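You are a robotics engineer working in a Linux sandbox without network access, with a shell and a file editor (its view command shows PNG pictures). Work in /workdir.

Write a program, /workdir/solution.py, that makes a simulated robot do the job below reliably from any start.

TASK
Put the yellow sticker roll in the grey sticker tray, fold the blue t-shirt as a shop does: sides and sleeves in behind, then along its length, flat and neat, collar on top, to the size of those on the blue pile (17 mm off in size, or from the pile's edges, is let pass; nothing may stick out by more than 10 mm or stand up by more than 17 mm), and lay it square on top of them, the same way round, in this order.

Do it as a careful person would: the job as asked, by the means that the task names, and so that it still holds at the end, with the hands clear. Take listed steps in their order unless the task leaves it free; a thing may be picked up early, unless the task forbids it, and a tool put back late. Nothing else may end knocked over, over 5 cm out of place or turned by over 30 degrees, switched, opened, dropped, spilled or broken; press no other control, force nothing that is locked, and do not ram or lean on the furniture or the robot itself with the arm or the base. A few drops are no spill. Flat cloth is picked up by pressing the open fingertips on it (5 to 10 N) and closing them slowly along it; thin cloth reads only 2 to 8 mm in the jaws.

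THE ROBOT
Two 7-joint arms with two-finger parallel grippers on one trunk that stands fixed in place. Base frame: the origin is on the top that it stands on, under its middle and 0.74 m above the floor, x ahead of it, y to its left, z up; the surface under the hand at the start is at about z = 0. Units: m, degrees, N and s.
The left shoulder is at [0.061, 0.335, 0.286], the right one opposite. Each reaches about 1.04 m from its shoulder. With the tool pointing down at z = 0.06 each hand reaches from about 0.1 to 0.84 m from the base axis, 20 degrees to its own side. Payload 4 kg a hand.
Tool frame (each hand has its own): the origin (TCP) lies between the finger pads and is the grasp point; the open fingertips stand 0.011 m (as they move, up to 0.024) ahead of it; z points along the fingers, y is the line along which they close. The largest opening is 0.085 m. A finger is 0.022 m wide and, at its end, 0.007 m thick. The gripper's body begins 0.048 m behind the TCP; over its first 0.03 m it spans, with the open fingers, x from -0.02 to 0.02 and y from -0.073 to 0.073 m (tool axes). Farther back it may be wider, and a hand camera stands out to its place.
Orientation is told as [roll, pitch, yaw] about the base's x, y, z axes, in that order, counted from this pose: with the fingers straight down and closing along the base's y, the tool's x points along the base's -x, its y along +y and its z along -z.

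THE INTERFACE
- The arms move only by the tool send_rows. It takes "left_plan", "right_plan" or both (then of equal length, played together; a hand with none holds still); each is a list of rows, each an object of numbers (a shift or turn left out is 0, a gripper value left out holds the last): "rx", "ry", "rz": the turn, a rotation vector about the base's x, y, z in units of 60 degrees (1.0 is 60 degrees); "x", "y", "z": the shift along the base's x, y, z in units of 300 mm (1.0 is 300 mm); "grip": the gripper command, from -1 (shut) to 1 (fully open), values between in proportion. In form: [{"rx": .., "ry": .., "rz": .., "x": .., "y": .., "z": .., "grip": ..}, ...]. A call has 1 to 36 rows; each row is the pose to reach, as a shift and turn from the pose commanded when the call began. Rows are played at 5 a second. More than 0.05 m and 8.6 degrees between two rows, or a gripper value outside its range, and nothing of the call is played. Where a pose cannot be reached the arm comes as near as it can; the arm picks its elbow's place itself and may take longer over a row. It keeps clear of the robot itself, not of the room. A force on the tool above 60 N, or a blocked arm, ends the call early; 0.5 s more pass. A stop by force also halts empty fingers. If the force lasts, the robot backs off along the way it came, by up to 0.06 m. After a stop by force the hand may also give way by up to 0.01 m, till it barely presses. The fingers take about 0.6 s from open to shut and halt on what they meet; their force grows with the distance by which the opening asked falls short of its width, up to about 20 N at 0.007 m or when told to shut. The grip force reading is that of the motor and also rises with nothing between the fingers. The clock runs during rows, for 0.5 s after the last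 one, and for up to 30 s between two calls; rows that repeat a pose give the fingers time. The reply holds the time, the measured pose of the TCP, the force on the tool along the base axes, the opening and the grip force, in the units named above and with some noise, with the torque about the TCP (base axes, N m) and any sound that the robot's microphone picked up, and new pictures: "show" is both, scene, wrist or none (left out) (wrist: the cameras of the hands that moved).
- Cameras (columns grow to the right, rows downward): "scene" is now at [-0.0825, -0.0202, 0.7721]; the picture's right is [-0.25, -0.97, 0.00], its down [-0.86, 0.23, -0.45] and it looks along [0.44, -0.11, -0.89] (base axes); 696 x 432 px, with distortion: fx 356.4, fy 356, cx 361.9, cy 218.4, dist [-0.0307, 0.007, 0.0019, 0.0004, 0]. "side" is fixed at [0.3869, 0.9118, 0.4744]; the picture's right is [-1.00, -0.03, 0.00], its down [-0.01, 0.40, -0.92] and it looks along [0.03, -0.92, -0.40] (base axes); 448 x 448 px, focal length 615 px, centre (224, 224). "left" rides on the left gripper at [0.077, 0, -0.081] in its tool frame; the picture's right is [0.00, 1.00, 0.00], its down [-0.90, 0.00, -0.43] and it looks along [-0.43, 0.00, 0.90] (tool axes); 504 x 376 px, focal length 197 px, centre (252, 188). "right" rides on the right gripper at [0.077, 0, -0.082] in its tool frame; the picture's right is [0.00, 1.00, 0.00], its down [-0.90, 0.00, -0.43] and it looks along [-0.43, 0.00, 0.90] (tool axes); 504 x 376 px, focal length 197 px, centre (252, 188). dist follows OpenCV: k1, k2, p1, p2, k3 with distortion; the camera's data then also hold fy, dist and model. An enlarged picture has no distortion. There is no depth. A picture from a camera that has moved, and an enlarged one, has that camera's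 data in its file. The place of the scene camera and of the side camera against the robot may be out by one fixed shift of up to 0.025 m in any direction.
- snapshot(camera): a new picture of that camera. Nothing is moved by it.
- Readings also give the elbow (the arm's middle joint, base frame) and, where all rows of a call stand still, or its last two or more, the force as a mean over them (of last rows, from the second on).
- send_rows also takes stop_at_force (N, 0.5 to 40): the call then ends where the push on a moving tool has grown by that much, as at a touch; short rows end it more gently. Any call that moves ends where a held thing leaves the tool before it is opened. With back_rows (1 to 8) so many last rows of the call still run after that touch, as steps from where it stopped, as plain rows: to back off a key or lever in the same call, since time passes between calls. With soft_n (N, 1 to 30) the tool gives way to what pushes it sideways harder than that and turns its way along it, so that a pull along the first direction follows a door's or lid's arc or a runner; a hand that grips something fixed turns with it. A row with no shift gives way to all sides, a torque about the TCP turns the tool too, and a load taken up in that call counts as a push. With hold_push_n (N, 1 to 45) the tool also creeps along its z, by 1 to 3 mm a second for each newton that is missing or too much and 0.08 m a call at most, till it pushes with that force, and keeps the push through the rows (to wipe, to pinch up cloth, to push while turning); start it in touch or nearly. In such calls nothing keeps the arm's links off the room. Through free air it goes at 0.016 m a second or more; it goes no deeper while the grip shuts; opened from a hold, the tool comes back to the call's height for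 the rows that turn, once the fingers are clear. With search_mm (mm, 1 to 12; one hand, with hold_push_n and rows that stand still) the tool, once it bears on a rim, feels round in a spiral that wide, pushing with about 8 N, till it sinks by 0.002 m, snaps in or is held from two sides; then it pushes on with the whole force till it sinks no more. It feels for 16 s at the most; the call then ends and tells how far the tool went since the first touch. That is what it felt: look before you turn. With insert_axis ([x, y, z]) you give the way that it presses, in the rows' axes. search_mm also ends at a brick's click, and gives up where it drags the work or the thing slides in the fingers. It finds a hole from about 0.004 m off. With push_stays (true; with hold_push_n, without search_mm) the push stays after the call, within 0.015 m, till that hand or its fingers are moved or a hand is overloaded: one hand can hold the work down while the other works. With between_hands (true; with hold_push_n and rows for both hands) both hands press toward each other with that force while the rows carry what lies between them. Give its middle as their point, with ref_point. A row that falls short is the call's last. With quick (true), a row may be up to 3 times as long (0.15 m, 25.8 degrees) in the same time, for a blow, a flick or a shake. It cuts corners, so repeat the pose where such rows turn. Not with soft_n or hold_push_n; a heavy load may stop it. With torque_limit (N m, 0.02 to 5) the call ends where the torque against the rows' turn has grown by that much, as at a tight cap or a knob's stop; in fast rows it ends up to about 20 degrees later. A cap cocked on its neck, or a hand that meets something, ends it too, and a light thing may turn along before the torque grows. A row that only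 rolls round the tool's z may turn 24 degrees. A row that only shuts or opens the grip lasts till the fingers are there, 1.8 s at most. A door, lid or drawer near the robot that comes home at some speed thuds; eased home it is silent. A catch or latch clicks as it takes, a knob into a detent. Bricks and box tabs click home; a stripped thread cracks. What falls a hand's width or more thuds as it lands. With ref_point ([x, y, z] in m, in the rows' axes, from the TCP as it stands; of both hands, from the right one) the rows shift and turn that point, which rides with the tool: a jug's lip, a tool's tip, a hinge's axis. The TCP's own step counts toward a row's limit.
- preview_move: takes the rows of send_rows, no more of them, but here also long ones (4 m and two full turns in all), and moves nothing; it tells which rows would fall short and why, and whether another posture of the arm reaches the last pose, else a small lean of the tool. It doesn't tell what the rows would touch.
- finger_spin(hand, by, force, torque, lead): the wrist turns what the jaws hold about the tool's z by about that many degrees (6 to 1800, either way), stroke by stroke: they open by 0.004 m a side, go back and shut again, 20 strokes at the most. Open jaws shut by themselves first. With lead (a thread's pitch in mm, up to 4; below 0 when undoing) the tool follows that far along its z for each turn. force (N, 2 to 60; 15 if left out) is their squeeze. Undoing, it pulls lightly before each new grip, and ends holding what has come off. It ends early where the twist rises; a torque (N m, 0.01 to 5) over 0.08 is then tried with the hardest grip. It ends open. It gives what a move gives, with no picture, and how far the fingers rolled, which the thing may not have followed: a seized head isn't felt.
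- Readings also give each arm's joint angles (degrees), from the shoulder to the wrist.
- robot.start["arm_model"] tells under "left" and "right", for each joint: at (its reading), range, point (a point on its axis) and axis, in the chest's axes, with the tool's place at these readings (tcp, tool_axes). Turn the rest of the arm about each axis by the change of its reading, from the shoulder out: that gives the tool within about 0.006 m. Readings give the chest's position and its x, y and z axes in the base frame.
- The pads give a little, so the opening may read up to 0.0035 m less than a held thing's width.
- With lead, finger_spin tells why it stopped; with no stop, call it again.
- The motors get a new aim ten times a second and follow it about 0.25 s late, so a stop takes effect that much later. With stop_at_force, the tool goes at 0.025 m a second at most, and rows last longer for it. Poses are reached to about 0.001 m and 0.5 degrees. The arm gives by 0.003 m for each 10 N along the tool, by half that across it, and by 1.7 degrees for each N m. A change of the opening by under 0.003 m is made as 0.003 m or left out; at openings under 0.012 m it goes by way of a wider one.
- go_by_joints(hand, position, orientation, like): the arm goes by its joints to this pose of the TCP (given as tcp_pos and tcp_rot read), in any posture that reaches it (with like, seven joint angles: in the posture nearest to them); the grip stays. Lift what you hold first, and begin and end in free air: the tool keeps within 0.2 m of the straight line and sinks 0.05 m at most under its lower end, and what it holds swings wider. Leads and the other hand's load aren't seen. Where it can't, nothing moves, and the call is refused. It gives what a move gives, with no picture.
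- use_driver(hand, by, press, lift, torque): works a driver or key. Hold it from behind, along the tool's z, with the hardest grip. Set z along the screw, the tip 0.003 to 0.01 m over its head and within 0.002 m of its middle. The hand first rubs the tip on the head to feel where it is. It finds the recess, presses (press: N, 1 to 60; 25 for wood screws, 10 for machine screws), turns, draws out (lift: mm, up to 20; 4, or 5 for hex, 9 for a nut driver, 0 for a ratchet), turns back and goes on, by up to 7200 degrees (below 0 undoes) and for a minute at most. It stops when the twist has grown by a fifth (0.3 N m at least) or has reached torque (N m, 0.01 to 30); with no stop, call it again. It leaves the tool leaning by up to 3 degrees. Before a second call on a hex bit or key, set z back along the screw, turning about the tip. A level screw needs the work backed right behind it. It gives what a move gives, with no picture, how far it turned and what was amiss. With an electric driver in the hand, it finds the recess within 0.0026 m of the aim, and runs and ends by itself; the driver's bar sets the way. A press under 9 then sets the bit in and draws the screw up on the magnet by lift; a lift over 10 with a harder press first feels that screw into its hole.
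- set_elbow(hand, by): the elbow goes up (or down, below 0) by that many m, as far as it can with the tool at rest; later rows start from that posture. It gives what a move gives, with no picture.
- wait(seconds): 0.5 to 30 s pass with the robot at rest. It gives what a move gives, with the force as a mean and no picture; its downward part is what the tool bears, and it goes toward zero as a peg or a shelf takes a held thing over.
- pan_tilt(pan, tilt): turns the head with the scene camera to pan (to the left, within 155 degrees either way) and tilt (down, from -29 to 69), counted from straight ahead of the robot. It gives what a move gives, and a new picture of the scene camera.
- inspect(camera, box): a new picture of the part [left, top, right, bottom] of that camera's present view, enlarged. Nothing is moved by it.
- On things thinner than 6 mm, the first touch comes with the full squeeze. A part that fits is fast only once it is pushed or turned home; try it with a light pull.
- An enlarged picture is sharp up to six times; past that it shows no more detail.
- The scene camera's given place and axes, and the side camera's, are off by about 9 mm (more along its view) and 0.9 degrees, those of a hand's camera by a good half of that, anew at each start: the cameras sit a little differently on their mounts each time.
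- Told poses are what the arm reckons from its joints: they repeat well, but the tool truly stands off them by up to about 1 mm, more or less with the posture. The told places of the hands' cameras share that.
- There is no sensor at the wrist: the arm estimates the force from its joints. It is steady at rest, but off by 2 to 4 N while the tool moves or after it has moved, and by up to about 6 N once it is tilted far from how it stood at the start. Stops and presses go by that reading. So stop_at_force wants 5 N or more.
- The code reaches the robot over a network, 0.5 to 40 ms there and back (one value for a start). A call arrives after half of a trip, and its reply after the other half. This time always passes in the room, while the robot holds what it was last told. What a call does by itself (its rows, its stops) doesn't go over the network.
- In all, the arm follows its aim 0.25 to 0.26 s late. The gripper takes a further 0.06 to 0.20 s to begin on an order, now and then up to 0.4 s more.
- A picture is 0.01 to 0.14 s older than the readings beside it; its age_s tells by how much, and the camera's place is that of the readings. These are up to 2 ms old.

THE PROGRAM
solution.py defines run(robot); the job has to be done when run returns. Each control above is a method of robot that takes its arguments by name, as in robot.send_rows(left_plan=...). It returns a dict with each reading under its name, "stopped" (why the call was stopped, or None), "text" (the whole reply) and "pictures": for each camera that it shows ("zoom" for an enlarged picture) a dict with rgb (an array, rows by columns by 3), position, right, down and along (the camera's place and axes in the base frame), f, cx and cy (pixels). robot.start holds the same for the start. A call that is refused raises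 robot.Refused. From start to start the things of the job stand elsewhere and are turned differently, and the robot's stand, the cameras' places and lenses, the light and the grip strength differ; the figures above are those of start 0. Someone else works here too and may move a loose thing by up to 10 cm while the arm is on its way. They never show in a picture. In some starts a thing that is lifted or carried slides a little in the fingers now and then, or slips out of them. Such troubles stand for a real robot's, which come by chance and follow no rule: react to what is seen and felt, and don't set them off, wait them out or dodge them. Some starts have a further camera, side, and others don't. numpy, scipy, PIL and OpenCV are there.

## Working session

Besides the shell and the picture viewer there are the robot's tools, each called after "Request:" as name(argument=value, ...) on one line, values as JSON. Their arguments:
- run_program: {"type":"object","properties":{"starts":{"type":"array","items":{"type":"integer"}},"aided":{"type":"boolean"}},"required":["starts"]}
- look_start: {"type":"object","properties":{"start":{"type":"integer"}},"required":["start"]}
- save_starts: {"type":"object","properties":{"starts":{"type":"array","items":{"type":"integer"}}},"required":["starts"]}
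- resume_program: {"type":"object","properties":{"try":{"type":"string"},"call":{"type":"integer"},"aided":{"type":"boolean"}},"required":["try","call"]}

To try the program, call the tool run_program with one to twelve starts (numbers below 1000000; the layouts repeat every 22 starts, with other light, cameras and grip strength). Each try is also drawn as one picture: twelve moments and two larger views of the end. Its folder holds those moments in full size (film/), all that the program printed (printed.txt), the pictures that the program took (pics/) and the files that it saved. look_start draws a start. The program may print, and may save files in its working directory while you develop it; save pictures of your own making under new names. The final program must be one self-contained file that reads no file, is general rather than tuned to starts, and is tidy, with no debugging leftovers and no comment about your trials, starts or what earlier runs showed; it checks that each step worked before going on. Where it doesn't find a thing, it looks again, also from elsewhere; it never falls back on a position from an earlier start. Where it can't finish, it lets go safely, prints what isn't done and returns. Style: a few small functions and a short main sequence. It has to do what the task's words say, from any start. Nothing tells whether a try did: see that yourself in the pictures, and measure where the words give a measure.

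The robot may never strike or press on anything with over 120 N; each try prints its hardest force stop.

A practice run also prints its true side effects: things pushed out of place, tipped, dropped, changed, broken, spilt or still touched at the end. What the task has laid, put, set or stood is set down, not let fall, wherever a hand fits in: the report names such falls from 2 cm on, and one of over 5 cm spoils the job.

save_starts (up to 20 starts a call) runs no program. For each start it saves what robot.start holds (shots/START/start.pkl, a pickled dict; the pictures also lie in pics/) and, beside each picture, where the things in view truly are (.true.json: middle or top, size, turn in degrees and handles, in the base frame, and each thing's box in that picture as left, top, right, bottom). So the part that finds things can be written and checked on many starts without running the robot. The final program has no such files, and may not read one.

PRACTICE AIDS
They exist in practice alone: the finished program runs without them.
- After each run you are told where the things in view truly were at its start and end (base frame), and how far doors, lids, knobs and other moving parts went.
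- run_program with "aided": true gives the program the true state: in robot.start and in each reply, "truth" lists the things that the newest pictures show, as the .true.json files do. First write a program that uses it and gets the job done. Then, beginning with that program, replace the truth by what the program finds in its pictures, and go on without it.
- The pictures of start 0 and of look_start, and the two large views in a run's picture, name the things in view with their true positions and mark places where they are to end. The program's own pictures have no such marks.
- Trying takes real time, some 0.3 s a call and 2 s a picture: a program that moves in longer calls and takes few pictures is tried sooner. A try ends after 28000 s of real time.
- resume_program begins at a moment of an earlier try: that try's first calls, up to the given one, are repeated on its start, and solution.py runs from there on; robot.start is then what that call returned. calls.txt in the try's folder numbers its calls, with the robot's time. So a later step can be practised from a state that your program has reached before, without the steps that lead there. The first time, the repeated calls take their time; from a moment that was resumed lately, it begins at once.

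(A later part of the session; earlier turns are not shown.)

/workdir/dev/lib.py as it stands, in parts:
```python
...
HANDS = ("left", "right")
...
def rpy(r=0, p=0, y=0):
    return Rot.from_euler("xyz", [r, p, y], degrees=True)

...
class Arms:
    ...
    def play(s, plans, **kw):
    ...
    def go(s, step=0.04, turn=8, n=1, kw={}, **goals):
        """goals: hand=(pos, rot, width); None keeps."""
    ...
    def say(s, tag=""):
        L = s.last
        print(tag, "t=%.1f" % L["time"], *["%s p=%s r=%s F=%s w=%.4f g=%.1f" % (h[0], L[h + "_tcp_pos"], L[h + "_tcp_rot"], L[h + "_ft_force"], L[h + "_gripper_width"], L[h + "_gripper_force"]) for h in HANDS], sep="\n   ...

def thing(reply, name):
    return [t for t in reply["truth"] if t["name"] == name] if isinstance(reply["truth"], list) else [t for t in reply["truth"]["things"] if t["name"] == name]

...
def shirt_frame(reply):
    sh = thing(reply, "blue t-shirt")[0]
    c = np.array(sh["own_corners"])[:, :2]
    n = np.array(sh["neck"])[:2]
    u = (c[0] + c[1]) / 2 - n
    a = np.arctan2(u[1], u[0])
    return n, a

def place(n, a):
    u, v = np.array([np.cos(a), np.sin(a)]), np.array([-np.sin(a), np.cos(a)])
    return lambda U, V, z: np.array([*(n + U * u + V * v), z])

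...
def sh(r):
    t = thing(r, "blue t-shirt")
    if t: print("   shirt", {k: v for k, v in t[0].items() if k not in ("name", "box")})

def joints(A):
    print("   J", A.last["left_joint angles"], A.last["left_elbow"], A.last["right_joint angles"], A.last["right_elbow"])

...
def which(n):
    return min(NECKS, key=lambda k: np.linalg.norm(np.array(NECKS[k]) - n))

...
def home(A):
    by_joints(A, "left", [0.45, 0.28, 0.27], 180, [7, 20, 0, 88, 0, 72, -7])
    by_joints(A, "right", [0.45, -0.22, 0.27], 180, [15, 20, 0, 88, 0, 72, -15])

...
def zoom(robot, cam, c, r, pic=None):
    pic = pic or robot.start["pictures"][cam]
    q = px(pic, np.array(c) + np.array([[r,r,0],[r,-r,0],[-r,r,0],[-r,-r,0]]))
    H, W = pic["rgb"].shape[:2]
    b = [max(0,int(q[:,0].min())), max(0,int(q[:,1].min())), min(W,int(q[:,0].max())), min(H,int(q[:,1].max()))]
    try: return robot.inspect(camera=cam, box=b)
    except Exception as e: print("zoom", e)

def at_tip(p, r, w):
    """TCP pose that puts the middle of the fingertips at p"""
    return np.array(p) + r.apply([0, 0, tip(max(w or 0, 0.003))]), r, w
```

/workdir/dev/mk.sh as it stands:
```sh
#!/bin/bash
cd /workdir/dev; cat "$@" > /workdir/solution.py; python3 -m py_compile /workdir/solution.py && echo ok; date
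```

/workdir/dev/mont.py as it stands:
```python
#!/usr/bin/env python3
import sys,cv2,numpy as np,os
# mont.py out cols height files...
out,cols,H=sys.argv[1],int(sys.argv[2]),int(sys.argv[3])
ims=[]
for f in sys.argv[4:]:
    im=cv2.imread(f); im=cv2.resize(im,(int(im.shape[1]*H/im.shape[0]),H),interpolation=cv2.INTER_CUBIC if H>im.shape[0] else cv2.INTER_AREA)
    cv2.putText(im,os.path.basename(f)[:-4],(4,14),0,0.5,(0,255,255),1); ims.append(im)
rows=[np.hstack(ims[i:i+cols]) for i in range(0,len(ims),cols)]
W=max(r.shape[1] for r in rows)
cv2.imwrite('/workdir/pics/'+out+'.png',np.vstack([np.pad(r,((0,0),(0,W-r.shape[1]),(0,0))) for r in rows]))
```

Request:
run_program(starts=[0,1,2,4,5,6], aided=true)

```text
start 0: the program ran to its end; ended at 27 s after 17 calls; force stops 0; side effects: pressed on wallx- with the arm or base; picture: runs/005_start0/film.png
truly, at the start (base frame, m): yellow sticker roll middle [0.539, 0.252, 0.054], turned 94.0 degrees; day tray top [0.266, 0.289, 0.004], turned 103.0 degrees; blue t-shirt middle [0.389, -0.1, 0.002], its own corners (two of the hem, then the upper outer ends) [[0.62, 0.067, 0.002], [0.62, -0.266, 0.002], [0.274, -0.352, 0.003], [0.274, 0.152, 0.003]], the middle of its top edge [0.186, -0.1, 0.002], 100% lying open; folded blue t-shirt middle [0.513, 0.246, 0.031], turned 95.0 degrees; folded blue t-shirt middle [0.511, 0.251, 0.01], turned 93.0 degrees; pliers middle [0.27, 0.588, 0.068], turned 170.0 degrees; grey sticker tray middle [0.266, 0.289, 0.011], turned 103.0 degrees
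truly, at the end (base frame, m): yellow sticker roll middle [0.539, 0.252, 0.054], turned 94.0 degrees; day tray top [0.266, 0.289, 0.004], turned 103.0 degrees; blue t-shirt middle [0.391, -0.117, 0.004], its own corners (two of the hem, then the upper outer ends) [[0.622, 0.009, 0.015], [0.622, -0.261, 0.002], [0.275, -0.348, 0.002], [0.313, -0.108, 0.021]], the middle of its top edge [0.187, -0.096, 0.002], 85% lying open; folded blue t-shirt middle [0.513, 0.246, 0.031], turned 95.0 degrees; folded blue t-shirt middle [0.511, 0.251, 0.01], turned 93.0 degrees; grey sticker tray middle [0.266, 0.289, 0.011], turned 103.0 degrees
0.2878, 0.1478, 0.1036] r=[0.3, -0.1, 179.9] F=[-1.4, -0.5, 1.2] w=0.0225 g=0.0
   J [24.6, 48.5, -4.1, 70.5, 3.4, 61.1, -28.9] [0.3491, 0.204, 0.5651] [59.1, 42.1, -9.1, 84.8, 7.6, 54.0, -70.4] [0.2089, -0.091, 0.599]
11.868075609207153
 | t=20.8 | l p=[0.5868, 0.0642, 0.0261] r=[0.2, 0.0, 180.0] F=[0.2, -0.7, 3.8] w=0.0216 g=0.1 | r p=[0.288, 0.1477, 0.026] r=[0.3, -0.1, 179.9] F=[-1.5, -1.2, 4.8] w=0.0229 g=0.3
 | t=21.9 | l p=[0.5871, 0.056, 0.0263] r=[-0.2, 0.0, -179.9] F=[0.6, 2.0, 2.9] w=0.0013 g=0.0 | r p=[0.2879, 0.1401, 0.0264] r=[0.1, 0.2, -180.0] F=[-1.1, 0.7, 4.3] w=0.0021 g=20.0
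27.14393925666809
  STOP stopped in row 9 (right hand): the arm was blocked (upper arm on something outside); the commanded pose is now the measured one 0.1101 stopped in row 9 (right hand): the arm was blocked (upper arm on something outside); the commanded pose is now the measured one
 | t=24.4 | l p=[0.5852, -0.0323, 0.0636] r=[-7.4, -0.4, 179.7] F=[-0.5, -1.0, -1.5] w=0.0000 g=16.1 | r p=[0.2868, -0.0773, 0.107] r=[-28.5, 1.3, -179.0] F=[-0.1, 0.9, 0.2] w=0.0021 g=19.4
   J [36.9, 61.6, -0.8, 49.8, 6.6, 73.4, -39.2] [0.3591, 0.1119, 0.4859] [-13.2, 31.1, -50.9, 140.0, -7.2, 3.3, -21.5] [0.266, -0.3859, 0.6491]
45.516138315200806
  STOP stopped in row 3 (right hand): the arm was blocked (upper arm on something outside); the commanded pose is now the measured one 0.05 stopped in row 3 (right hand): the arm was blocked (upper arm on something outside); the commanded pose is now the measured one
 | t=25.8 | l p=[0.5873, -0.0324, 0.0681] r=[-7.1, 0.1, 179.7] F=[0.6, -1.1, 2.6] w=0.0160 g=0.0 | r p=[0.2848, -0.078, 0.1066] r=[-28.3, 0.4, -179.1] F=[-1.3, -0.3, 0.6] w=0.0160 g=0.1
  STOP stopped in row 2 (right hand): the arm was blocked (upper arm on something outside); the commanded pose is now the measured one 0.1044 stopped in row 2 (right hand): the arm was blocked (upper arm on something outside); the commanded pose is now the measured one
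 | t=26.6 | l p=[0.5836, -0.0289, 0.0701] r=[-6.9, -0.3, 179.8] F=[1.6, 0.4, 0.8] w=0.0624 g=0.0 | r p=[0.2817, -0.0792, 0.1066] r=[-28.0, 0.0, -178.5] F=[-0.9, 0.0, 1.8] w=0.0624 g=0.0
   shirt {'centre': [0.391, -0.117, 0.004], 'corners': [[0.195, -0.004, 0.003], [0.275, -0.348, 0.002], [0.622, -0.261, 0.002], [0.618, 0.036, 0.004]], 'top_z': 0.035, 'own_corners': [[0.622, 0.009, 0.015], [0.622, -0.261, 0.002], [0.275, -0.348, 0.002], [0.313, -0.108, 0.021]], 'lies_open': 0.85, 'neck': [0.187, -0.096, 0.002]}
60.46777558326721

start 1: the program ran to its end; ended at 30 s after 17 calls; force stops 0; side effects: none; picture: runs/005_start1/film.png
truly, at the start (base frame, m): yellow sticker roll middle [0.475, 0.289, 0.054], turned 96.0 degrees; day tray top [0.227, 0.338, 0.004], turned 99.0 degrees; blue t-shirt middle [0.372, -0.134, 0.002], its own corners (two of the hem, then the upper outer ends) [[0.596, 0.042, 0.002], [0.61, -0.29, 0.002], [0.268, -0.391, 0.003], [0.246, 0.113, 0.003]], the middle of its top edge [0.169, -0.143, 0.002], 100% lying open; folded blue t-shirt middle [0.449, 0.281, 0.031], turned 98.0 degrees; folded blue t-shirt middle [0.447, 0.285, 0.01], turned 95.0 degrees; pliers middle [0.22, 0.588, 0.068], turned 170.0 degrees; grey sticker tray middle [0.227, 0.338, 0.011], turned 99.0 degrees; steel parts dish middle [0.24, 0.74, 0.081], turned 90.0 degrees
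truly, at the end (base frame, m): yellow sticker roll middle [0.475, 0.289, 0.054], turned 96.0 degrees; day tray top [0.227, 0.338, 0.004], turned 99.0 degrees; blue t-shirt middle [0.375, -0.146, 0.004], its own corners (two of the hem, then the upper outer ends) [[0.596, 0.009, 0.02], [0.612, -0.284, 0.002], [0.269, -0.386, 0.002], [0.287, -0.139, 0.015]], the middle of its top edge [0.171, -0.138, 0.002], 89% lying open; folded blue t-shirt middle [0.449, 0.281, 0.031], turned 98.0 degrees; folded blue t-shirt middle [0.447, 0.285, 0.01], turned 95.0 degrees
14, 0.1053] r=[6.1, -0.1, -177.6] F=[-0.5, 0.0, 0.3] w=0.0220 g=0.2
   J [23.5, 45.4, -6.6, 77.6, -0.6, 54.1, -30.0] [0.337, 0.2159, 0.5821] [60.7, 40.4, -10.5, 88.7, 10.8, 57.5, -72.9] [0.198, -0.096, 0.6071]
11.712804079055786
 | t=21.4 | l p=[0.5611, 0.04, 0.0261] r=[6.0, 0.0, -177.6] F=[-1.2, -1.3, 4.2] w=0.0220 g=0.7 | r p=[0.2601, 0.1126, 0.0257] r=[5.9, -0.1, -177.5] F=[-0.2, -1.5, 3.3] w=0.0220 g=0.7
 | t=22.6 | l p=[0.5634, 0.0324, 0.026] r=[6.0, 0.2, -177.6] F=[-0.7, 0.4, 5.1] w=0.0000 g=33.6 | r p=[0.2605, 0.1038, 0.0255] r=[6.0, -0.1, -177.5] F=[-0.5, 0.6, 4.1] w=0.0024 g=5.9
26.17202138900757
  STOP stopped in row 9 (right hand): the arm was blocked (upper arm on something outside); the commanded pose is now the measured one 0.1327 stopped in row 9 (right hand): the arm was blocked (upper arm on something outside); the commanded pose is now the measured one
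 | t=25.9 | l p=[0.565, -0.0522, 0.0669] r=[-4.8, 0.1, -177.4] F=[-1.4, 0.0, 0.1] w=0.0000 g=33.1 | r p=[0.2668, -0.0914, 0.1129] r=[-24.8, 0.7, -176.1] F=[-1.7, -0.7, -0.3] w=0.0024 g=6.2
   J [39.0, 59.2, 0.6, 54.4, 3.4, 69.5, -42.6] [0.3442, 0.1072, 0.5012] [-11.6, 26.0, -49.6, 140.4, -10.8, 9.1, -18.2] [0.2348, -0.374, 0.6661]
49.52645230293274
  STOP stopped in row 3 (right hand): the arm was blocked (upper arm on something outside); the commanded pose is now the measured one 0.039 stopped in row 3 (right hand): the arm was blocked (upper arm on something outside); the commanded pose is now the measured one
 | t=28.4 | l p=[0.5656, -0.0542, 0.0869] r=[-4.7, 0.1, -177.4] F=[-0.4, -0.4, 1.6] w=0.0161 g=0.1 | r p=[0.2637, -0.0857, 0.1301] r=[-24.7, 1.0, -175.5] F=[-1.1, -0.4, -0.3] w=0.0165 g=0.1
  STOP stopped in row 3 (right hand): the arm was blocked (upper arm on something outside); the commanded pose is now the measured one 0.1276 stopped in row 3 (right hand): the arm was blocked (upper arm on something outside); the commanded pose is now the measured one
 | t=30.1 | l p=[0.5579, -0.0457, 0.0915] r=[-4.0, 0.2, -177.3] F=[-0.9, -0.7, 0.7] w=0.0684 g=0.1 | r p=[0.2651, -0.0934, 0.1291] r=[-23.8, 1.0, -174.8] F=[-0.6, -0.7, 1.0] w=0.0675 g=0.1
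   shirt {'centre': [0.375, -0.146, 0.004], 'corners': [[0.178, -0.036, 0.003], [0.269, -0.386, 0.002], [0.612, -0.284, 0.002], [0.593, 0.024, 0.007]], 'top_z': 0.022, 'own_corners': [[0.596, 0.009, 0.02], [0.612, -0.284, 0.002], [0.269, -0.386, 0.002], [0.287, -0.139, 0.015]], 'lies_open': 0.89, 'neck': [0.171, -0.138, 0.002]}
64.36073732376099

start 2: the program ran to its end; ended at 29 s after 17 calls; force stops 0; side effects: none; picture: runs/005_start2/film.png
truly, at the start (base frame, m): yellow sticker roll middle [0.531, 0.292, 0.054], turned 93.0 degrees; day tray top [0.185, 0.23, 0.004], turned 97.0 degrees; blue t-shirt middle [0.363, -0.133, 0.002], its own corners (two of the hem, then the upper outer ends) [[0.591, 0.038, 0.002], [0.598, -0.295, 0.002], [0.253, -0.388, 0.003], [0.243, 0.117, 0.003]], the middle of its top edge [0.16, -0.137, 0.002], 100% lying open; folded blue t-shirt middle [0.505, 0.285, 0.031], turned 94.0 degrees; folded blue t-shirt middle [0.503, 0.292, 0.01], turned 91.0 degrees; grey sticker tray middle [0.185, 0.23, 0.011], turned 97.0 degrees; pliers middle [0.27, 0.588, 0.068], turned 170.0 degrees
truly, at the end (base frame, m): yellow sticker roll middle [0.531, 0.292, 0.054], turned 93.0 degrees; day tray top [0.185, 0.23, 0.004], turned 97.0 degrees; blue t-shirt middle [0.364, -0.137, 0.003], its own corners (two of the hem, then the upper outer ends) [[0.585, 0.033, 0.01], [0.597, -0.294, 0.002], [0.252, -0.386, 0.002], [0.267, -0.045, 0.017]], the middle of its top edge [0.161, -0.134, 0.002], 99% lying open; folded blue t-shirt middle [0.505, 0.285, 0.031], turned 94.0 degrees; folded blue t-shirt middle [0.503, 0.292, 0.01], turned 91.0 degrees; grey sticker tray middle [0.185, 0.23, 0.011], turned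 97.0 degrees
2 | r p=[0.4501, -0.2198, 0.2698] r=[0.2, -0.1, -179.7] F=[1.7, 0.0, 0.1] w=0.0851 g=0.0
   J [2.2, 14.2, -6.4, 97.2, 1.8, 68.8, -9.2] [0.1631, 0.3311, 0.6941] [12.0, 15.7, -4.9, 95.3, 1.6, 69.3, -16.9] [0.172, -0.312, 0.691]
 | t=19.4 | l p=[0.5563, 0.0341, 0.1058] r=[5.8, 0.2, -179.3] F=[1.0, 0.1, 0.6] w=0.0262 g=0.0 | r p=[0.257, 0.1128, 0.1054] r=[5.9, 0.2, -179.4] F=[0.7, -1.2, 0.3] w=0.0262 g=0.1
   J [23.6, 45.4, -8.0, 77.6, 1.0, 54.3, -30.4] [0.3359, 0.2149, 0.5821] [60.9, 40.3, -10.8, 88.8, 11.0, 57.4, -75.3] [0.1971, -0.096, 0.6069]
11.525006771087646
 | t=21.2 | l p=[0.5558, 0.0342, 0.0256] r=[5.8, 0.2, -179.3] F=[1.9, 1.5, 5.3] w=0.0262 g=0.1 | r p=[0.2573, 0.1131, 0.0255] r=[5.6, 0.1, -179.3] F=[2.4, -0.2, 5.1] w=0.0262 g=0.5
 | t=22.9 | l p=[0.557, 0.0226, 0.0256] r=[6.2, 0.2, -179.1] F=[0.2, 2.9, 4.1] w=0.0007 g=28.7 | r p=[0.2571, 0.1027, 0.0255] r=[5.9, 0.1, -179.3] F=[1.1, 2.9, 4.8] w=0.0032 g=4.6
26.645606756210327
  STOP stopped in row 5 (left hand): the held thing left the tool; the commanded pose is now the measured one 0.1799 stopped in row 5 (left hand): the held thing left the tool; the commanded pose is now the measured one
 | t=24.4 | l p=[0.5577, -0.0282, 0.0671] r=[-1.4, 0.5, -179.0] F=[1.5, 2.0, 0.8] w=0.0000 g=22.8 | r p=[0.2599, -0.0337, 0.1248] r=[-15.3, 0.4, -179.3] F=[-0.2, 2.2, 0.9] w=0.0028 g=3.6
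   J [35.2, 54.4, -2.4, 65.0, 3.8, 61.1, -39.5] [0.3429, 0.137, 0.531] [24.4, 19.7, -27.9, 129.6, -1.7, 20.9, -47.7] [0.1889, -0.278, 0.6831]
39.16054439544678
 | t=26.2 | l p=[0.5574, -0.0297, 0.118] r=[-1.3, 0.5, -179.1] F=[1.4, 2.0, -0.4] w=0.0161 g=0.1 | r p=[0.26, -0.0467, 0.1732] r=[-15.3, 0.4, -179.3] F=[1.3, 0.5, -1.2] w=0.0161 g=0.0
  STOP stopped in row 5 (right hand): the arm was blocked (upper arm on something outside); the commanded pose is now the measured one 0.0336 stopped in row 5 (right hand): the arm was blocked (upper arm on something outside); the commanded pose is now the measured one
 | t=28.8 | l p=[0.5215, -0.0125, 0.1209] r=[-0.1, 0.3, -179.0] F=[2.7, 0.5, 0.7] w=0.0851 g=0.0 | r p=[0.2782, -0.1818, 0.1262] r=[-19.7, 0.4, -177.9] F=[0.9, -0.8, 0.4] w=0.0851 g=0.0
   shirt {'centre': [0.364, -0.137, 0.003], 'corners': [[0.193, 0.018, 0.009], [0.252, -0.386, 0.002], [0.597, -0.294, 0.002], [0.585, 0.033, 0.01]], 'top_z': 0.021, 'own_corners': [[0.585, 0.033, 0.01], [0.597, -0.294, 0.002], [0.252, -0.386, 0.002], [0.267, -0.045, 0.017]], 'lies_open': 0.99, 'neck': [0.161, -0.134, 0.002]}
54.2815477848053

start 4: the program ran to its end; ended at 29 s after 17 calls; force stops 0; side effects: none; picture: runs/005_start4/film.png
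truly, at the start (base frame, m): yellow sticker roll middle [0.495, 0.292, 0.054], turned 88.0 degrees; day tray top [0.207, 0.333, 0.004], turned 68.0 degrees; blue t-shirt middle [0.342, -0.145, 0.002], its own corners (two of the hem, then the upper outer ends) [[0.573, 0.022, 0.002], [0.574, -0.311, 0.002], [0.228, -0.397, 0.003], [0.227, 0.107, 0.003]], the middle of its top edge [0.139, -0.145, 0.002], 100% lying open; folded blue t-shirt middle [0.469, 0.288, 0.031], turned 89.0 degrees; folded blue t-shirt middle [0.47, 0.298, 0.01], turned 87.0 degrees; grey sticker tray middle [0.207, 0.333, 0.011], turned 68.0 degrees; pliers middle [0.22, 0.588, 0.068], turned 170.0 degrees
truly, at the end (base frame, m): yellow sticker roll middle [0.495, 0.292, 0.054], turned 88.0 degrees; day tray top [0.207, 0.333, 0.004], turned 68.0 degrees; blue t-shirt middle [0.344, -0.158, 0.004], its own corners (two of the hem, then the upper outer ends) [[0.569, -0.027, 0.029], [0.574, -0.307, 0.002], [0.228, -0.394, 0.002], [0.257, -0.142, 0.016]], the middle of its top edge [0.14, -0.142, 0.002], 91% lying open; folded blue t-shirt middle [0.469, 0.288, 0.031], turned 89.0 degrees; folded blue t-shirt middle [0.47, 0.298, 0.01], turned 87.0 degrees
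, 0.1087, 0.1065] r=[5.8, 0.2, 179.8] F=[-1.2, -1.3, -1.5] w=0.0199 g=0.0
   J [25.0, 44.2, -8.0, 80.2, 0.4, 52.8, -30.8] [0.3269, 0.211, 0.5879] [61.7, 39.2, -11.5, 91.0, 11.2, 56.3, -78.0] [0.1901, -0.0991, 0.6129]
11.866904258728027
 | t=22.0 | l p=[0.5392, 0.0244, 0.0253] r=[6.1, 0.0, 180.0] F=[0.2, -0.9, 2.6] w=0.0199 g=0.0 | r p=[0.2415, 0.109, 0.0254] r=[5.9, 0.1, 179.8] F=[-0.1, -0.5, 3.9] w=0.0199 g=0.4
 | t=23.6 | l p=[0.5392, 0.017, 0.0253] r=[6.0, 0.1, -180.0] F=[-0.1, 2.2, 4.6] w=0.0000 g=31.5 | r p=[0.2417, 0.102, 0.0259] r=[5.9, 0.2, 179.8] F=[-0.7, 1.9, 4.7] w=0.0017 g=39.5
29.12502956390381
  STOP stopped in row 7 (right hand): the arm was blocked (upper arm on something outside); the commanded pose is now the measured one 0.1345 stopped in row 7 (right hand): the arm was blocked (upper arm on something outside); the commanded pose is now the measured one
 | t=27.0 | l p=[0.5387, -0.0689, 0.0704] r=[-4.6, 0.1, -179.9] F=[0.1, -0.4, 0.0] w=0.0000 g=32.5 | r p=[0.2405, -0.1045, 0.1193] r=[-23.9, 0.0, -179.8] F=[1.8, -0.2, -1.1] w=0.0017 g=39.8
   J [41.1, 57.4, -0.7, 57.7, 4.4, 67.9, -43.4] [0.3311, 0.101, 0.513] [-17.7, 24.0, -59.1, 144.7, 10.3, 7.8, -46.1] [0.2159, -0.3889, 0.6719]
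55.550304889678955
  STOP stopped in row 3 (right hand): the arm was blocked (upper arm on something outside); the commanded pose is now the measured one 0.0494 stopped in row 3 (right hand): the arm was blocked (upper arm on something outside); the commanded pose is now the measured one
 | t=28.4 | l p=[0.5397, -0.07, 0.0738] r=[-4.3, 0.4, -179.9] F=[0.2, -1.6, 2.3] w=0.0160 g=0.0 | r p=[0.239, -0.1037, 0.1204] r=[-23.9, 0.0, -179.7] F=[0.8, -1.0, -1.5] w=0.0165 g=0.1
  STOP stopped in row 1 (right hand): the arm was blocked (upper arm on something outside); the commanded pose is now the measured one 0.1233 stopped in row 1 (right hand): the arm was blocked (upper arm on something outside); the commanded pose is now the measured one
 | t=29.2 | l p=[0.5375, -0.0681, 0.0717] r=[-4.7, -0.2, -179.9] F=[0.7, -0.2, 1.0] w=0.0328 g=0.0 | r p=[0.2368, -0.1036, 0.1208] r=[-23.8, 0.1, -179.0] F=[1.6, -0.9, -1.9] w=0.0336 g=0.1
   shirt {'centre': [0.344, -0.158, 0.004], 'corners': [[0.156, -0.031, 0.006], [0.228, -0.394, 0.002], [0.574, -0.307, 0.002], [0.572, -0.009, 0.002]], 'top_z': 0.029, 'own_corners': [[0.569, -0.027, 0.029], [0.574, -0.307, 0.002], [0.228, -0.394, 0.002], [0.257, -0.142, 0.016]], 'lies_open': 0.91, 'neck': [0.14, -0.142, 0.002]}
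68.4305031299591

start 5: the program ran to its end; ended at 29 s after 17 calls; force stops 0; side effects: none; picture: runs/005_start5/film.png
truly, at the start (base frame, m): yellow sticker roll middle [0.53, 0.257, 0.054], turned 87.0 degrees; day tray top [0.271, 0.249, 0.004], turned 77.0 degrees; blue t-shirt middle [0.377, -0.14, 0.002], its own corners (two of the hem, then the upper outer ends) [[0.623, 0.004, 0.002], [0.592, -0.327, 0.002], [0.239, -0.381, 0.003], [0.286, 0.122, 0.003]], the middle of its top edge [0.175, -0.122, 0.002], 100% lying open; folded blue t-shirt middle [0.504, 0.253, 0.031], turned 88.0 degrees; folded blue t-shirt middle [0.506, 0.264, 0.01], turned 86.0 degrees; grey sticker tray middle [0.271, 0.249, 0.011], turned 77.0 degrees; pliers middle [0.27, 0.588, 0.068], turned 170.0 degrees
truly, at the end (base frame, m): yellow sticker roll middle [0.53, 0.257, 0.054], turned 87.0 degrees; day tray top [0.271, 0.249, 0.004], turned 77.0 degrees; blue t-shirt middle [0.377, -0.157, 0.004], its own corners (two of the hem, then the upper outer ends) [[0.619, 0.003, 0.012], [0.592, -0.327, 0.002], [0.239, -0.381, 0.002], [0.298, -0.139, 0.015]], the middle of its top edge [0.175, -0.121, 0.002], 91% lying open; folded blue t-shirt middle [0.504, 0.253, 0.031], turned 88.0 degrees; folded blue t-shirt middle [0.506, 0.264, 0.01], turned 86.0 degrees; grey sticker tray middle [0.271, 0.249, 0.011], turned 77.0 degrees
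988, 0.1218, 0.1062] r=[10.0, -0.1, 175.1] F=[1.6, 1.1, -0.5] w=0.0296 g=0.2
   J [20.6, 50.1, -11.6, 68.7, -0.6, 57.8, -22.2] [0.363, 0.2221, 0.5571] [59.8, 45.5, -7.9, 77.8, 9.6, 66.7, -75.2] [0.2161, -0.0738, 0.581]
12.145458459854126
 | t=21.7 | l p=[0.5894, 0.0105, 0.0268] r=[10.2, 0.1, 174.7] F=[-3.7, 0.9, 5.2] w=0.0304 g=0.5 | r p=[0.2997, 0.1212, 0.0264] r=[9.8, -0.1, 175.1] F=[1.4, -0.1, 4.5] w=0.0296 g=0.0
 | t=22.9 | l p=[0.5879, -0.0028, 0.0248] r=[10.1, 0.2, 174.4] F=[-2.5, 2.6, 2.3] w=0.0000 g=32.5 | r p=[0.2983, 0.1091, 0.0256] r=[9.7, 0.3, 175.0] F=[2.2, 2.7, 2.6] w=0.0020 g=40.4
23.02404260635376
  STOP stopped in row 8 (right hand): the arm was blocked (upper arm on something outside); the commanded pose is now the measured one 0.1222 stopped in row 8 (right hand): the arm was blocked (upper arm on something outside); the commanded pose is now the measured one
 | t=26.4 | l p=[0.5797, -0.0868, 0.064] r=[-4.2, -0.1, 174.5] F=[-1.8, 0.9, 1.1] w=0.0000 g=32.8 | r p=[0.2785, -0.0914, 0.1078] r=[-25.8, 0.4, 175.5] F=[-0.6, 1.2, 0.5] w=0.0016 g=40.5
   J [39.6, 64.5, -2.0, 43.1, 5.4, 75.0, -36.5] [0.3559, 0.092, 0.467] [-10.7, 26.8, -48.5, 142.3, -11.5, 3.1, -24.7] [0.2411, -0.3718, 0.6638]
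54.13482356071472
  STOP stopped in row 3 (right hand): the arm was blocked (upper arm on something outside); the commanded pose is now the measured one 0.0296 stopped in row 3 (right hand): the arm was blocked (upper arm on something outside); the commanded pose is now the measured one
 | t=27.8 | l p=[0.5798, -0.0894, 0.0869] r=[-4.0, 0.3, 174.5] F=[-1.0, -0.3, 2.3] w=0.0160 g=0.1 | r p=[0.2746, -0.0981, 0.1274] r=[-25.7, 0.6, 175.8] F=[0.4, 1.1, -0.5] w=0.0160 g=0.1
  STOP stopped in row 2 (right hand): the arm was blocked (upper arm on something outside); the commanded pose is now the measured one 0.1161 stopped in row 2 (right hand): the arm was blocked (upper arm on something outside); the commanded pose is now the measured one
 | t=28.6 | l p=[0.5788, -0.0865, 0.0867] r=[-4.0, 0.6, 174.6] F=[1.0, -0.2, 0.7] w=0.0624 g=0.1 | r p=[0.2724, -0.0977, 0.1276] r=[-25.7, 0.6, 176.5] F=[-0.1, 1.9, 1.3] w=0.0624 g=0.0
   shirt {'centre': [0.377, -0.157, 0.004], 'corners': [[0.196, -0.021, 0.004], [0.239, -0.381, 0.002], [0.592, -0.327, 0.002], [0.619, 0.003, 0.012]], 'top_z': 0.026, 'own_corners': [[0.619, 0.003, 0.012], [0.592, -0.327, 0.002], [0.239, -0.381, 0.002], [0.298, -0.139, 0.015]], 'lies_open': 0.91, 'neck': [0.175, -0.121, 0.002]}
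66.90244674682617

start 6: the program ran to its end; ended at 28 s after 17 calls; force stops 0; side effects: none; picture: runs/005_start6/film.png
truly, at the start (base frame, m): yellow sticker roll middle [0.493, 0.213, 0.054], turned 91.0 degrees; day tray top [0.238, 0.244, 0.004], turned 76.0 degrees; blue t-shirt middle [0.313, -0.14, 0.002], its own corners (two of the hem, then the upper outer ends) [[0.528, 0.046, 0.002], [0.559, -0.285, 0.002], [0.222, -0.402, 0.003], [0.176, 0.1, 0.003]], the middle of its top edge [0.111, -0.159, 0.002], 100% lying open; folded blue t-shirt middle [0.467, 0.208, 0.031], turned 92.0 degrees; folded blue t-shirt middle [0.468, 0.216, 0.01], turned 89.0 degrees; grey sticker tray middle [0.238, 0.244, 0.011], turned 76.0 degrees; pliers middle [0.22, 0.588, 0.068], turned 170.0 degrees
truly, at the end (base frame, m): yellow sticker roll middle [0.493, 0.213, 0.054], turned 91.0 degrees; day tray top [0.238, 0.244, 0.004], turned 76.0 degrees; blue t-shirt middle [0.314, -0.137, 0.002], its own corners (two of the hem, then the upper outer ends) [[0.527, 0.05, 0.002], [0.56, -0.281, 0.002], [0.223, -0.399, 0.002], [0.18, 0.091, 0.014]], the middle of its top edge [0.112, -0.156, 0.002], 100% lying open; folded blue t-shirt middle [0.467, 0.208, 0.031], turned 92.0 degrees; folded blue t-shirt middle [0.468, 0.216, 0.01], turned 89.0 degrees; grey sticker tray middle [0.238, 0.244, 0.011], turned 76.0 degrees
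 p=[0.45, -0.2201, 0.27] r=[0.0, -0.2, 180.0] F=[0.5, 0.3, -0.3] w=0.0853 g=0.1
   J [4.3, 13.7, -3.3, 97.8, 0.6, 68.3, -7.9] [0.16, 0.328, 0.6952] [11.3, 15.7, -5.5, 95.2, 1.5, 69.4, -17.1] [0.172, -0.3129, 0.6909]
 | t=19.2 | l p=[0.4955, 0.0377, 0.1029] r=[-0.1, -0.3, -174.8] F=[0.1, -1.6, 0.6] w=0.0260 g=0.0 | r p=[0.1899, 0.095, 0.1032] r=[0.1, 0.2, -174.6] F=[0.8, -0.1, 0.4] w=0.0255 g=0.1
   J [30.6, 41.3, -5.3, 86.2, 4.3, 53.0, -42.3] [0.301, 0.194, 0.6019] [64.0, 33.6, -13.2, 103.3, 10.7, 44.3, -77.3] [0.1669, -0.124, 0.637]
12.293175220489502
 | t=20.9 | l p=[0.4952, 0.0372, 0.0259] r=[-0.2, -0.1, -175.0] F=[-0.6, -0.6, 3.6] w=0.0260 g=0.1 | r p=[0.1901, 0.0949, 0.0261] r=[0.0, 0.2, -174.6] F=[-0.3, -0.1, 4.6] w=0.0260 g=0.6
 | t=22.0 | l p=[0.4967, 0.0274, 0.026] r=[-0.4, -0.3, -175.0] F=[0.0, -0.4, 3.6] w=0.0020 g=0.7 | r p=[0.1914, 0.0847, 0.0263] r=[-0.1, 0.4, -175.0] F=[-0.7, 0.7, 4.1] w=0.0027 g=20.5
25.78323721885681
  STOP stopped in row 3 (right hand): the held thing left the tool; the commanded pose is now the measured one 0.2089 stopped in row 3 (right hand): the held thing left the tool; the commanded pose is now the measured one
 | t=23.1 | l p=[0.4982, -0.001, 0.0547] r=[-0.3, 0.0, -175.1] F=[1.8, -2.1, -0.3] w=0.0035 g=0.2 | r p=[0.1983, 0.013, 0.0961] r=[-0.1, 0.3, -174.9] F=[0.4, 0.6, 0.6] w=0.0040 g=0.1
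   J [34.8, 48.0, -4.1, 82.7, 4.4, 49.7, -45.3] [0.3199, 0.1561, 0.5681] [57.2, 27.5, -14.4, 117.9, 11.7, 35.6, -74.5] [0.1691, -0.1709, 0.6601]
34.20355224609375
 | t=24.5 | l p=[0.4975, -0.0013, 0.1047] r=[-0.3, 0.0, -175.1] F=[-0.3, -1.2, 0.0] w=0.0155 g=0.0 | r p=[0.1976, 0.013, 0.1458] r=[-0.1, 0.3, -174.9] F=[0.7, -0.1, -1.2] w=0.0160 g=0.0
  STOP stopped in row 6 (right hand): the arm was blocked (upper arm on something outside); the commanded pose is now the measured one 0.067 stopped in row 6 (right hand): the arm was blocked (upper arm on something outside); the commanded pose is now the measured one
 | t=27.9 | l p=[0.4663, -0.0056, 0.1167] r=[-0.3, 0.2, -175.0] F=[0.6, -2.4, 0.8] w=0.0760 g=0.1 | r p=[0.2259, -0.162, 0.1253] r=[-15.2, -0.4, -174.3] F=[-0.2, -0.4, 1.2] w=0.0747 g=0.0
   shirt {'centre': [0.314, -0.137, 0.002], 'corners': [[0.174, 0.086, 0.007], [0.223, -0.399, 0.002], [0.56, -0.281, 0.002], [0.527, 0.05, 0.002]], 'top_z': 0.014, 'own_corners': [[0.527, 0.05, 0.002], [0.56, -0.281, 0.002], [0.223, -0.399, 0.002], [0.18, 0.091, 0.014]], 'lies_open': 1.0, 'neck': [0.112, -0.156, 0.002]}
41.21128034591675
```

```bash
cd /workdir/runs; ls -l --time-style=full-iso 005*/printed.txt 005*/solution.py | cut -c30-; ls 005_start0/pics/*.png | xargs -n1 basename | tr '\n' ' '; head -8 005_start2/printed.txt
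```

```text
 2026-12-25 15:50:53.222230978 +0000 005_start0/printed.txt
 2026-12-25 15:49:51.597182809 +0000 005_start0/solution.py
 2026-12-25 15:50:57.510231135 +0000 005_start1/printed.txt
 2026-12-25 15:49:51.966621887 +0000 005_start1/solution.py
 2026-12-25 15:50:47.414230766 +0000 005_start2/printed.txt
 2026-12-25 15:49:52.073080451 +0000 005_start2/solution.py
 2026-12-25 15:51:01.978231298 +0000 005_start4/printed.txt
 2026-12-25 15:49:52.638228764 +0000 005_start4/solution.py
 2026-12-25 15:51:00.382231240 +0000 005_start5/printed.txt
 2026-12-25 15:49:52.291797818 +0000 005_start5/solution.py
 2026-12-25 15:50:34.698230301 +0000 005_start6/printed.txt
 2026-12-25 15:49:52.470228758 +0000 005_start6/solution.py
000_left.png 000_right.png 000_scene.png 000_side.png 008_zoom.png 009_zoom.png 012_zoom.png 013_zoom.png 015_zoom.png 016_zoom.png 018_left.png 018_right.png 018_scene.png 019_zoom.png 020_zoom.png variant 2 0.019 0.026 6 40 10 0
 | t=16.7 | l p=[0.4504, 0.2798, 0.2698] r=[-0.2, -0.1, -179.9] F=[3.7, 0.7, 0.6] w=0.0851 g=0.2 | r p=[0.4501, -0.2198, 0.2698] r=[0.2, -0.1, -179.7] F=[1.7, 0.0, 0.1] w=0.0851 g=0.0
   J [2.2, 14.2, -6.4, 97.2, 1.8, 68.8, -9.2] [0.1631, 0.3311, 0.6941] [12.0, 15.7, -4.9, 95.3, 1.6, 69.3, -16.9] [0.172, -0.312, 0.691]
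 | t=19.4 | l p=[0.5563, 0.0341, 0.1058] r=[5.8, 0.2, -179.3] F=[1.0, 0.1, 0.6] w=0.0262 g=0.0 | r p=[0.257, 0.1128, 0.1054] r=[5.9, 0.2, -179.4] F=[0.7, -1.2, 0.3] w=0.0262 g=0.1
   J [23.6, 45.4, -8.0, 77.6, 1.0, 54.3, -30.4] [0.3359, 0.2149, 0.5821] [60.9, 40.3, -10.8, 88.8, 11.0, 57.4, -75.3] [0.1971, -0.096, 0.6069]
11.525006771087646
 | t=21.2 | l p=[0.5558, 0.0342, 0.0256] r=[5.8, 0.2, -179.3] F=[1.9, 1.5, 5.3] w=0.0262 g=0.1 | r p=[0.2573, 0.1131, 0.0255] r=[5.6, 0.1, -179.3] F=[2.4, -0.2, 5.1] w=0.0262 g=0.5
 | t=22.9 | l p=[0.557, 0.0226, 0.0256] r=[6.2, 0.2, -179.1] F=[0.2, 2.9, 4.1] w=0.0007 g=28.7 | r p=[0.2571, 0.1027, 0.0255] r=[5.9, 0.1, -179.3] F=[1.1, 2.9, 4.8] w=0.0032 g=4.6
```

```bash
cd /workdir/runs; L=""; for s in 0 2 6; do for i in 008 012 009 013 016; do L="$L 005_start$s/pics/${i}_zoom.png"; done; done; ../dev/mont.py b 5 240 $L; ls 005_start0/film
```

```text
00_0s.png
01_0s.png
02_8s.png
03_8s.png
04_16s.png
05_16s.png
06_22s.png
07_22s.png
08_27s.png
09_27s.png
10_27s.png
11_27s.png
```

View /workdir/pics/b.png

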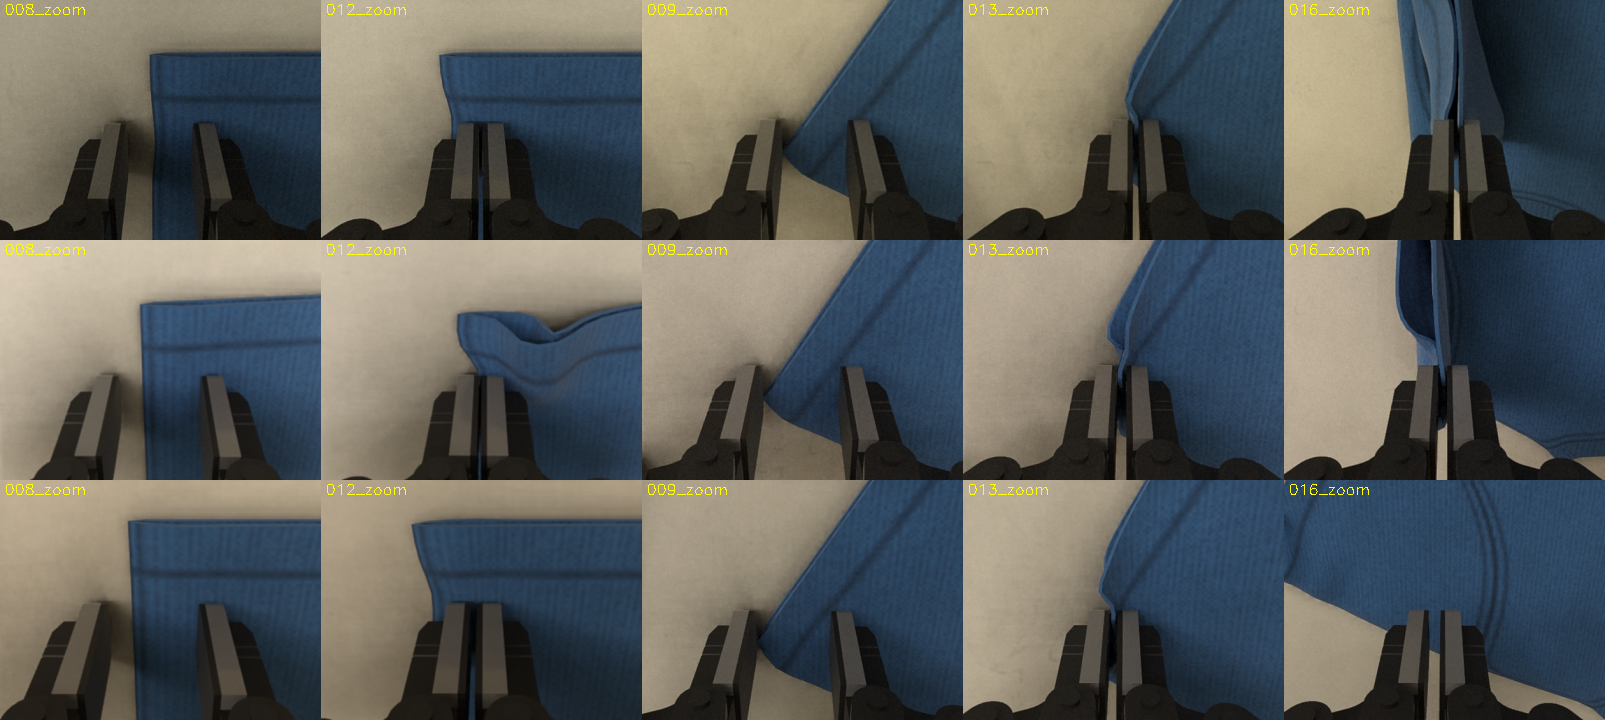

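View /workdir/runs/005_start0/pics/018_scene.png

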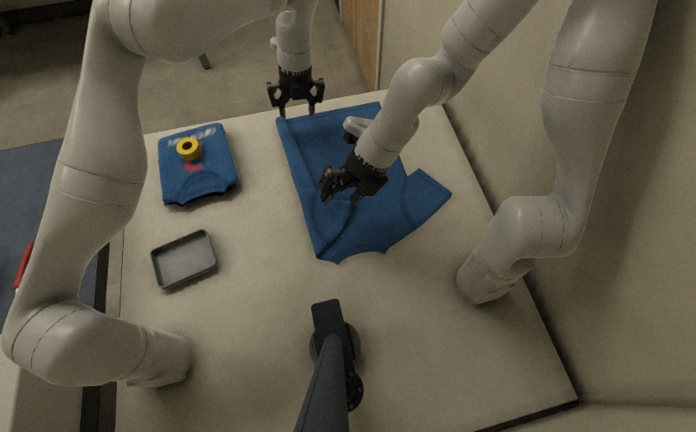

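```bash
cd /workdir/dev; cat >> lib.py <<'E'

import builtins
_log = open("log.txt", "w")
def print(*a, **k):
    builtins.print(*a, **k, file=_log, flush=True)
def out(*a):
    builtins.print(*a); print(*a)
E
cat > steps.py <<'E'
W = 0.0945
def side_fold(A, n, a, s, m, w, fixed="inner", te=(15, 25), dbg=True):
    robot = A.robot; P = place(n, a); yaw = np.degrees(a)
    g = {"left": (0.102, 0.234, 0.026), "right": (0.395, 0.167 - m, w)}
    te = dict(zip(HANDS, te))
    R = lambda t: rpy(0,0,yaw)*rpy(s*t,0,0)*rpy(0,0,180)
    def pose(h, ww, dz):
        u, v, w0 = g[h]
        c = v + max(ww,0.004)/2 if fixed == "inner" or h == "left" else v + w0 - max(ww,0.004)/2
        return at_tip(P(u, s*c, dz), R(0), ww)
    A.go(**{h: pose(h,g[h][2],0.05) for h in HANDS}); A.say("above"); joints(A)
    A.go(**{h: pose(h,g[h][2],0.008) for h in HANDS})
    A.go(n=1, **{h: pose(h,g[h][2],0.0) for h in HANDS}); A.say("press")
    A.play({h: [pose(h,ww,0.0) for ww in [(2*g[h][2]+0.012)/3, (g[h][2]+0.024)/3, 0.012, 0]] for h in HANDS})
    A.say("pinch"); out("pinch", A.last["left_gripper_width"], A.last["right_gripper_width"])
    if dbg: robot.inspect(camera="right", box=[190,150,314,270])
    def arc(h, t):
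        u, v, w0 = g[h]; L = v - W; vf = W - L + 0.006
        v0 = v if fixed == "inner" or h == "left" else v + w0 - 0.004
        return at_tip(P(u, s*(v0 + (vf - v0)*t), 0.002 + 0.7*L*np.sin(np.pi*t) + 0.012*t), R(te[h]*t), None)
    A.play({h: [arc(h,t) for t in np.linspace(0,1,11)[1:]] for h in HANDS}); A.say("laid"); joints(A)
    if A.last["stopped"]: out("STOP", A.last["stopped"][:80])
    if dbg: robot.inspect(camera="right", box=[190,150,314,270])
    A.play({h: [(A.pos[h],A.rot[h],0.018), (A.pos[h]+A.rot[h].apply([0,0,0.02]),A.rot[h],0.018), (A.pos[h]+A.rot[h].apply([0,0,0.04]),A.rot[h],0.018)] for h in HANDS}, show="both"); A.say("free"); sh(A.last)

def drag(A, n, a, n2, a2, pts, z=0.001, w=0.04):
    def pose(h, t, dz):
        P = place(n + (n2-n)*t, a + (a2-a)*t)
        return at_tip(P(*pts[h], dz), rpy(0,0,180+np.degrees(a + (a2-a)*t)), w)
    A.go(**{h: pose(h,0,0.05) for h in HANDS}); A.go(**{h: pose(h,0,0.012) for h in HANDS})
    A.go(n=1, **{h: pose(h,0,z) for h in HANDS}); A.say("dragpress")
    N = int(np.linalg.norm(n2-n)/0.02)+2
    A.play({h: [pose(h,t,z) for t in np.linspace(0,1,N+1)[1:]] for h in HANDS}); A.say("dragged")
    A.go(n=2, kw=dict(show="both"), **{h: pose(h,1,0.06) for h in HANDS}); sh(A.last)

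def frame_from(reply, side):
    t = thing(reply, "blue t-shirt")[0]
    n = np.array(t["neck"][:2]); c = np.array(t["own_corners"][side][:2]) - n
    return n, np.arctan2(c[1], c[0]) - np.arctan2(0.1665*(1 if side==0 else -1), 0.434)
E
cat > e4.py <<'E'
def run(robot):
    A = Arms(robot); T0=time.time()
    n, a = shirt_frame(robot.start)
    k = which(n)
    m, w, fixed, dv = {0:(0.030,0.026,"inner",0.06), 1:(0.025,0.021,"inner",0.06), 2:(0.024,0.034,"outer",0.0), 3:(0.030,0.026,"inner",0.0), 6:(0.027,0.030,"inner",0.06), 8:(0.025,0.021,"inner",0.0), 11:(0.027,0.027,"outer",0.06), 7:(0.022,0.020,"inner",0.06)}[k]
    out("variant", m, w, fixed, dv)
    home(A); joints(A)
    side_fold(A, n, a, 1, m, w, fixed, te=(10,15))
    n, a = frame_from(A.last, 1)
    n2, a2 = np.array([0.17,-0.045]), 0.0
    drag(A, n, a, n2, a2, {"left": (0.09, 0.06), "right": (0.33, dv-0.01)}, z=0.002, w=0.02)
    n, a = frame_from(A.last, 1); out("after drag", n, np.degrees(a).round(1))
    side_fold(A, n, a, -1, m, w, fixed, te=(25,25))
    A.go(left=([0.33,0.25,0.2],rpy(0,0,180)), right=([0.5,-0.15,0.2],rpy(0,0,180))); 
    A.go(right=([0.45,-0.25,0.25],), kw=dict(show="both")); A.say(); joints(A); sh(A.last)
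    zoom(robot,"scene",[0.39,-0.045,0],0.24)
    zoom(robot,"side",[0.39,-0.045,0],0.24)
    out(time.time()-T0)
E
./mk.sh lib.py steps.py e4.py
```

```text
ok
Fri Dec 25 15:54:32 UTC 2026
```

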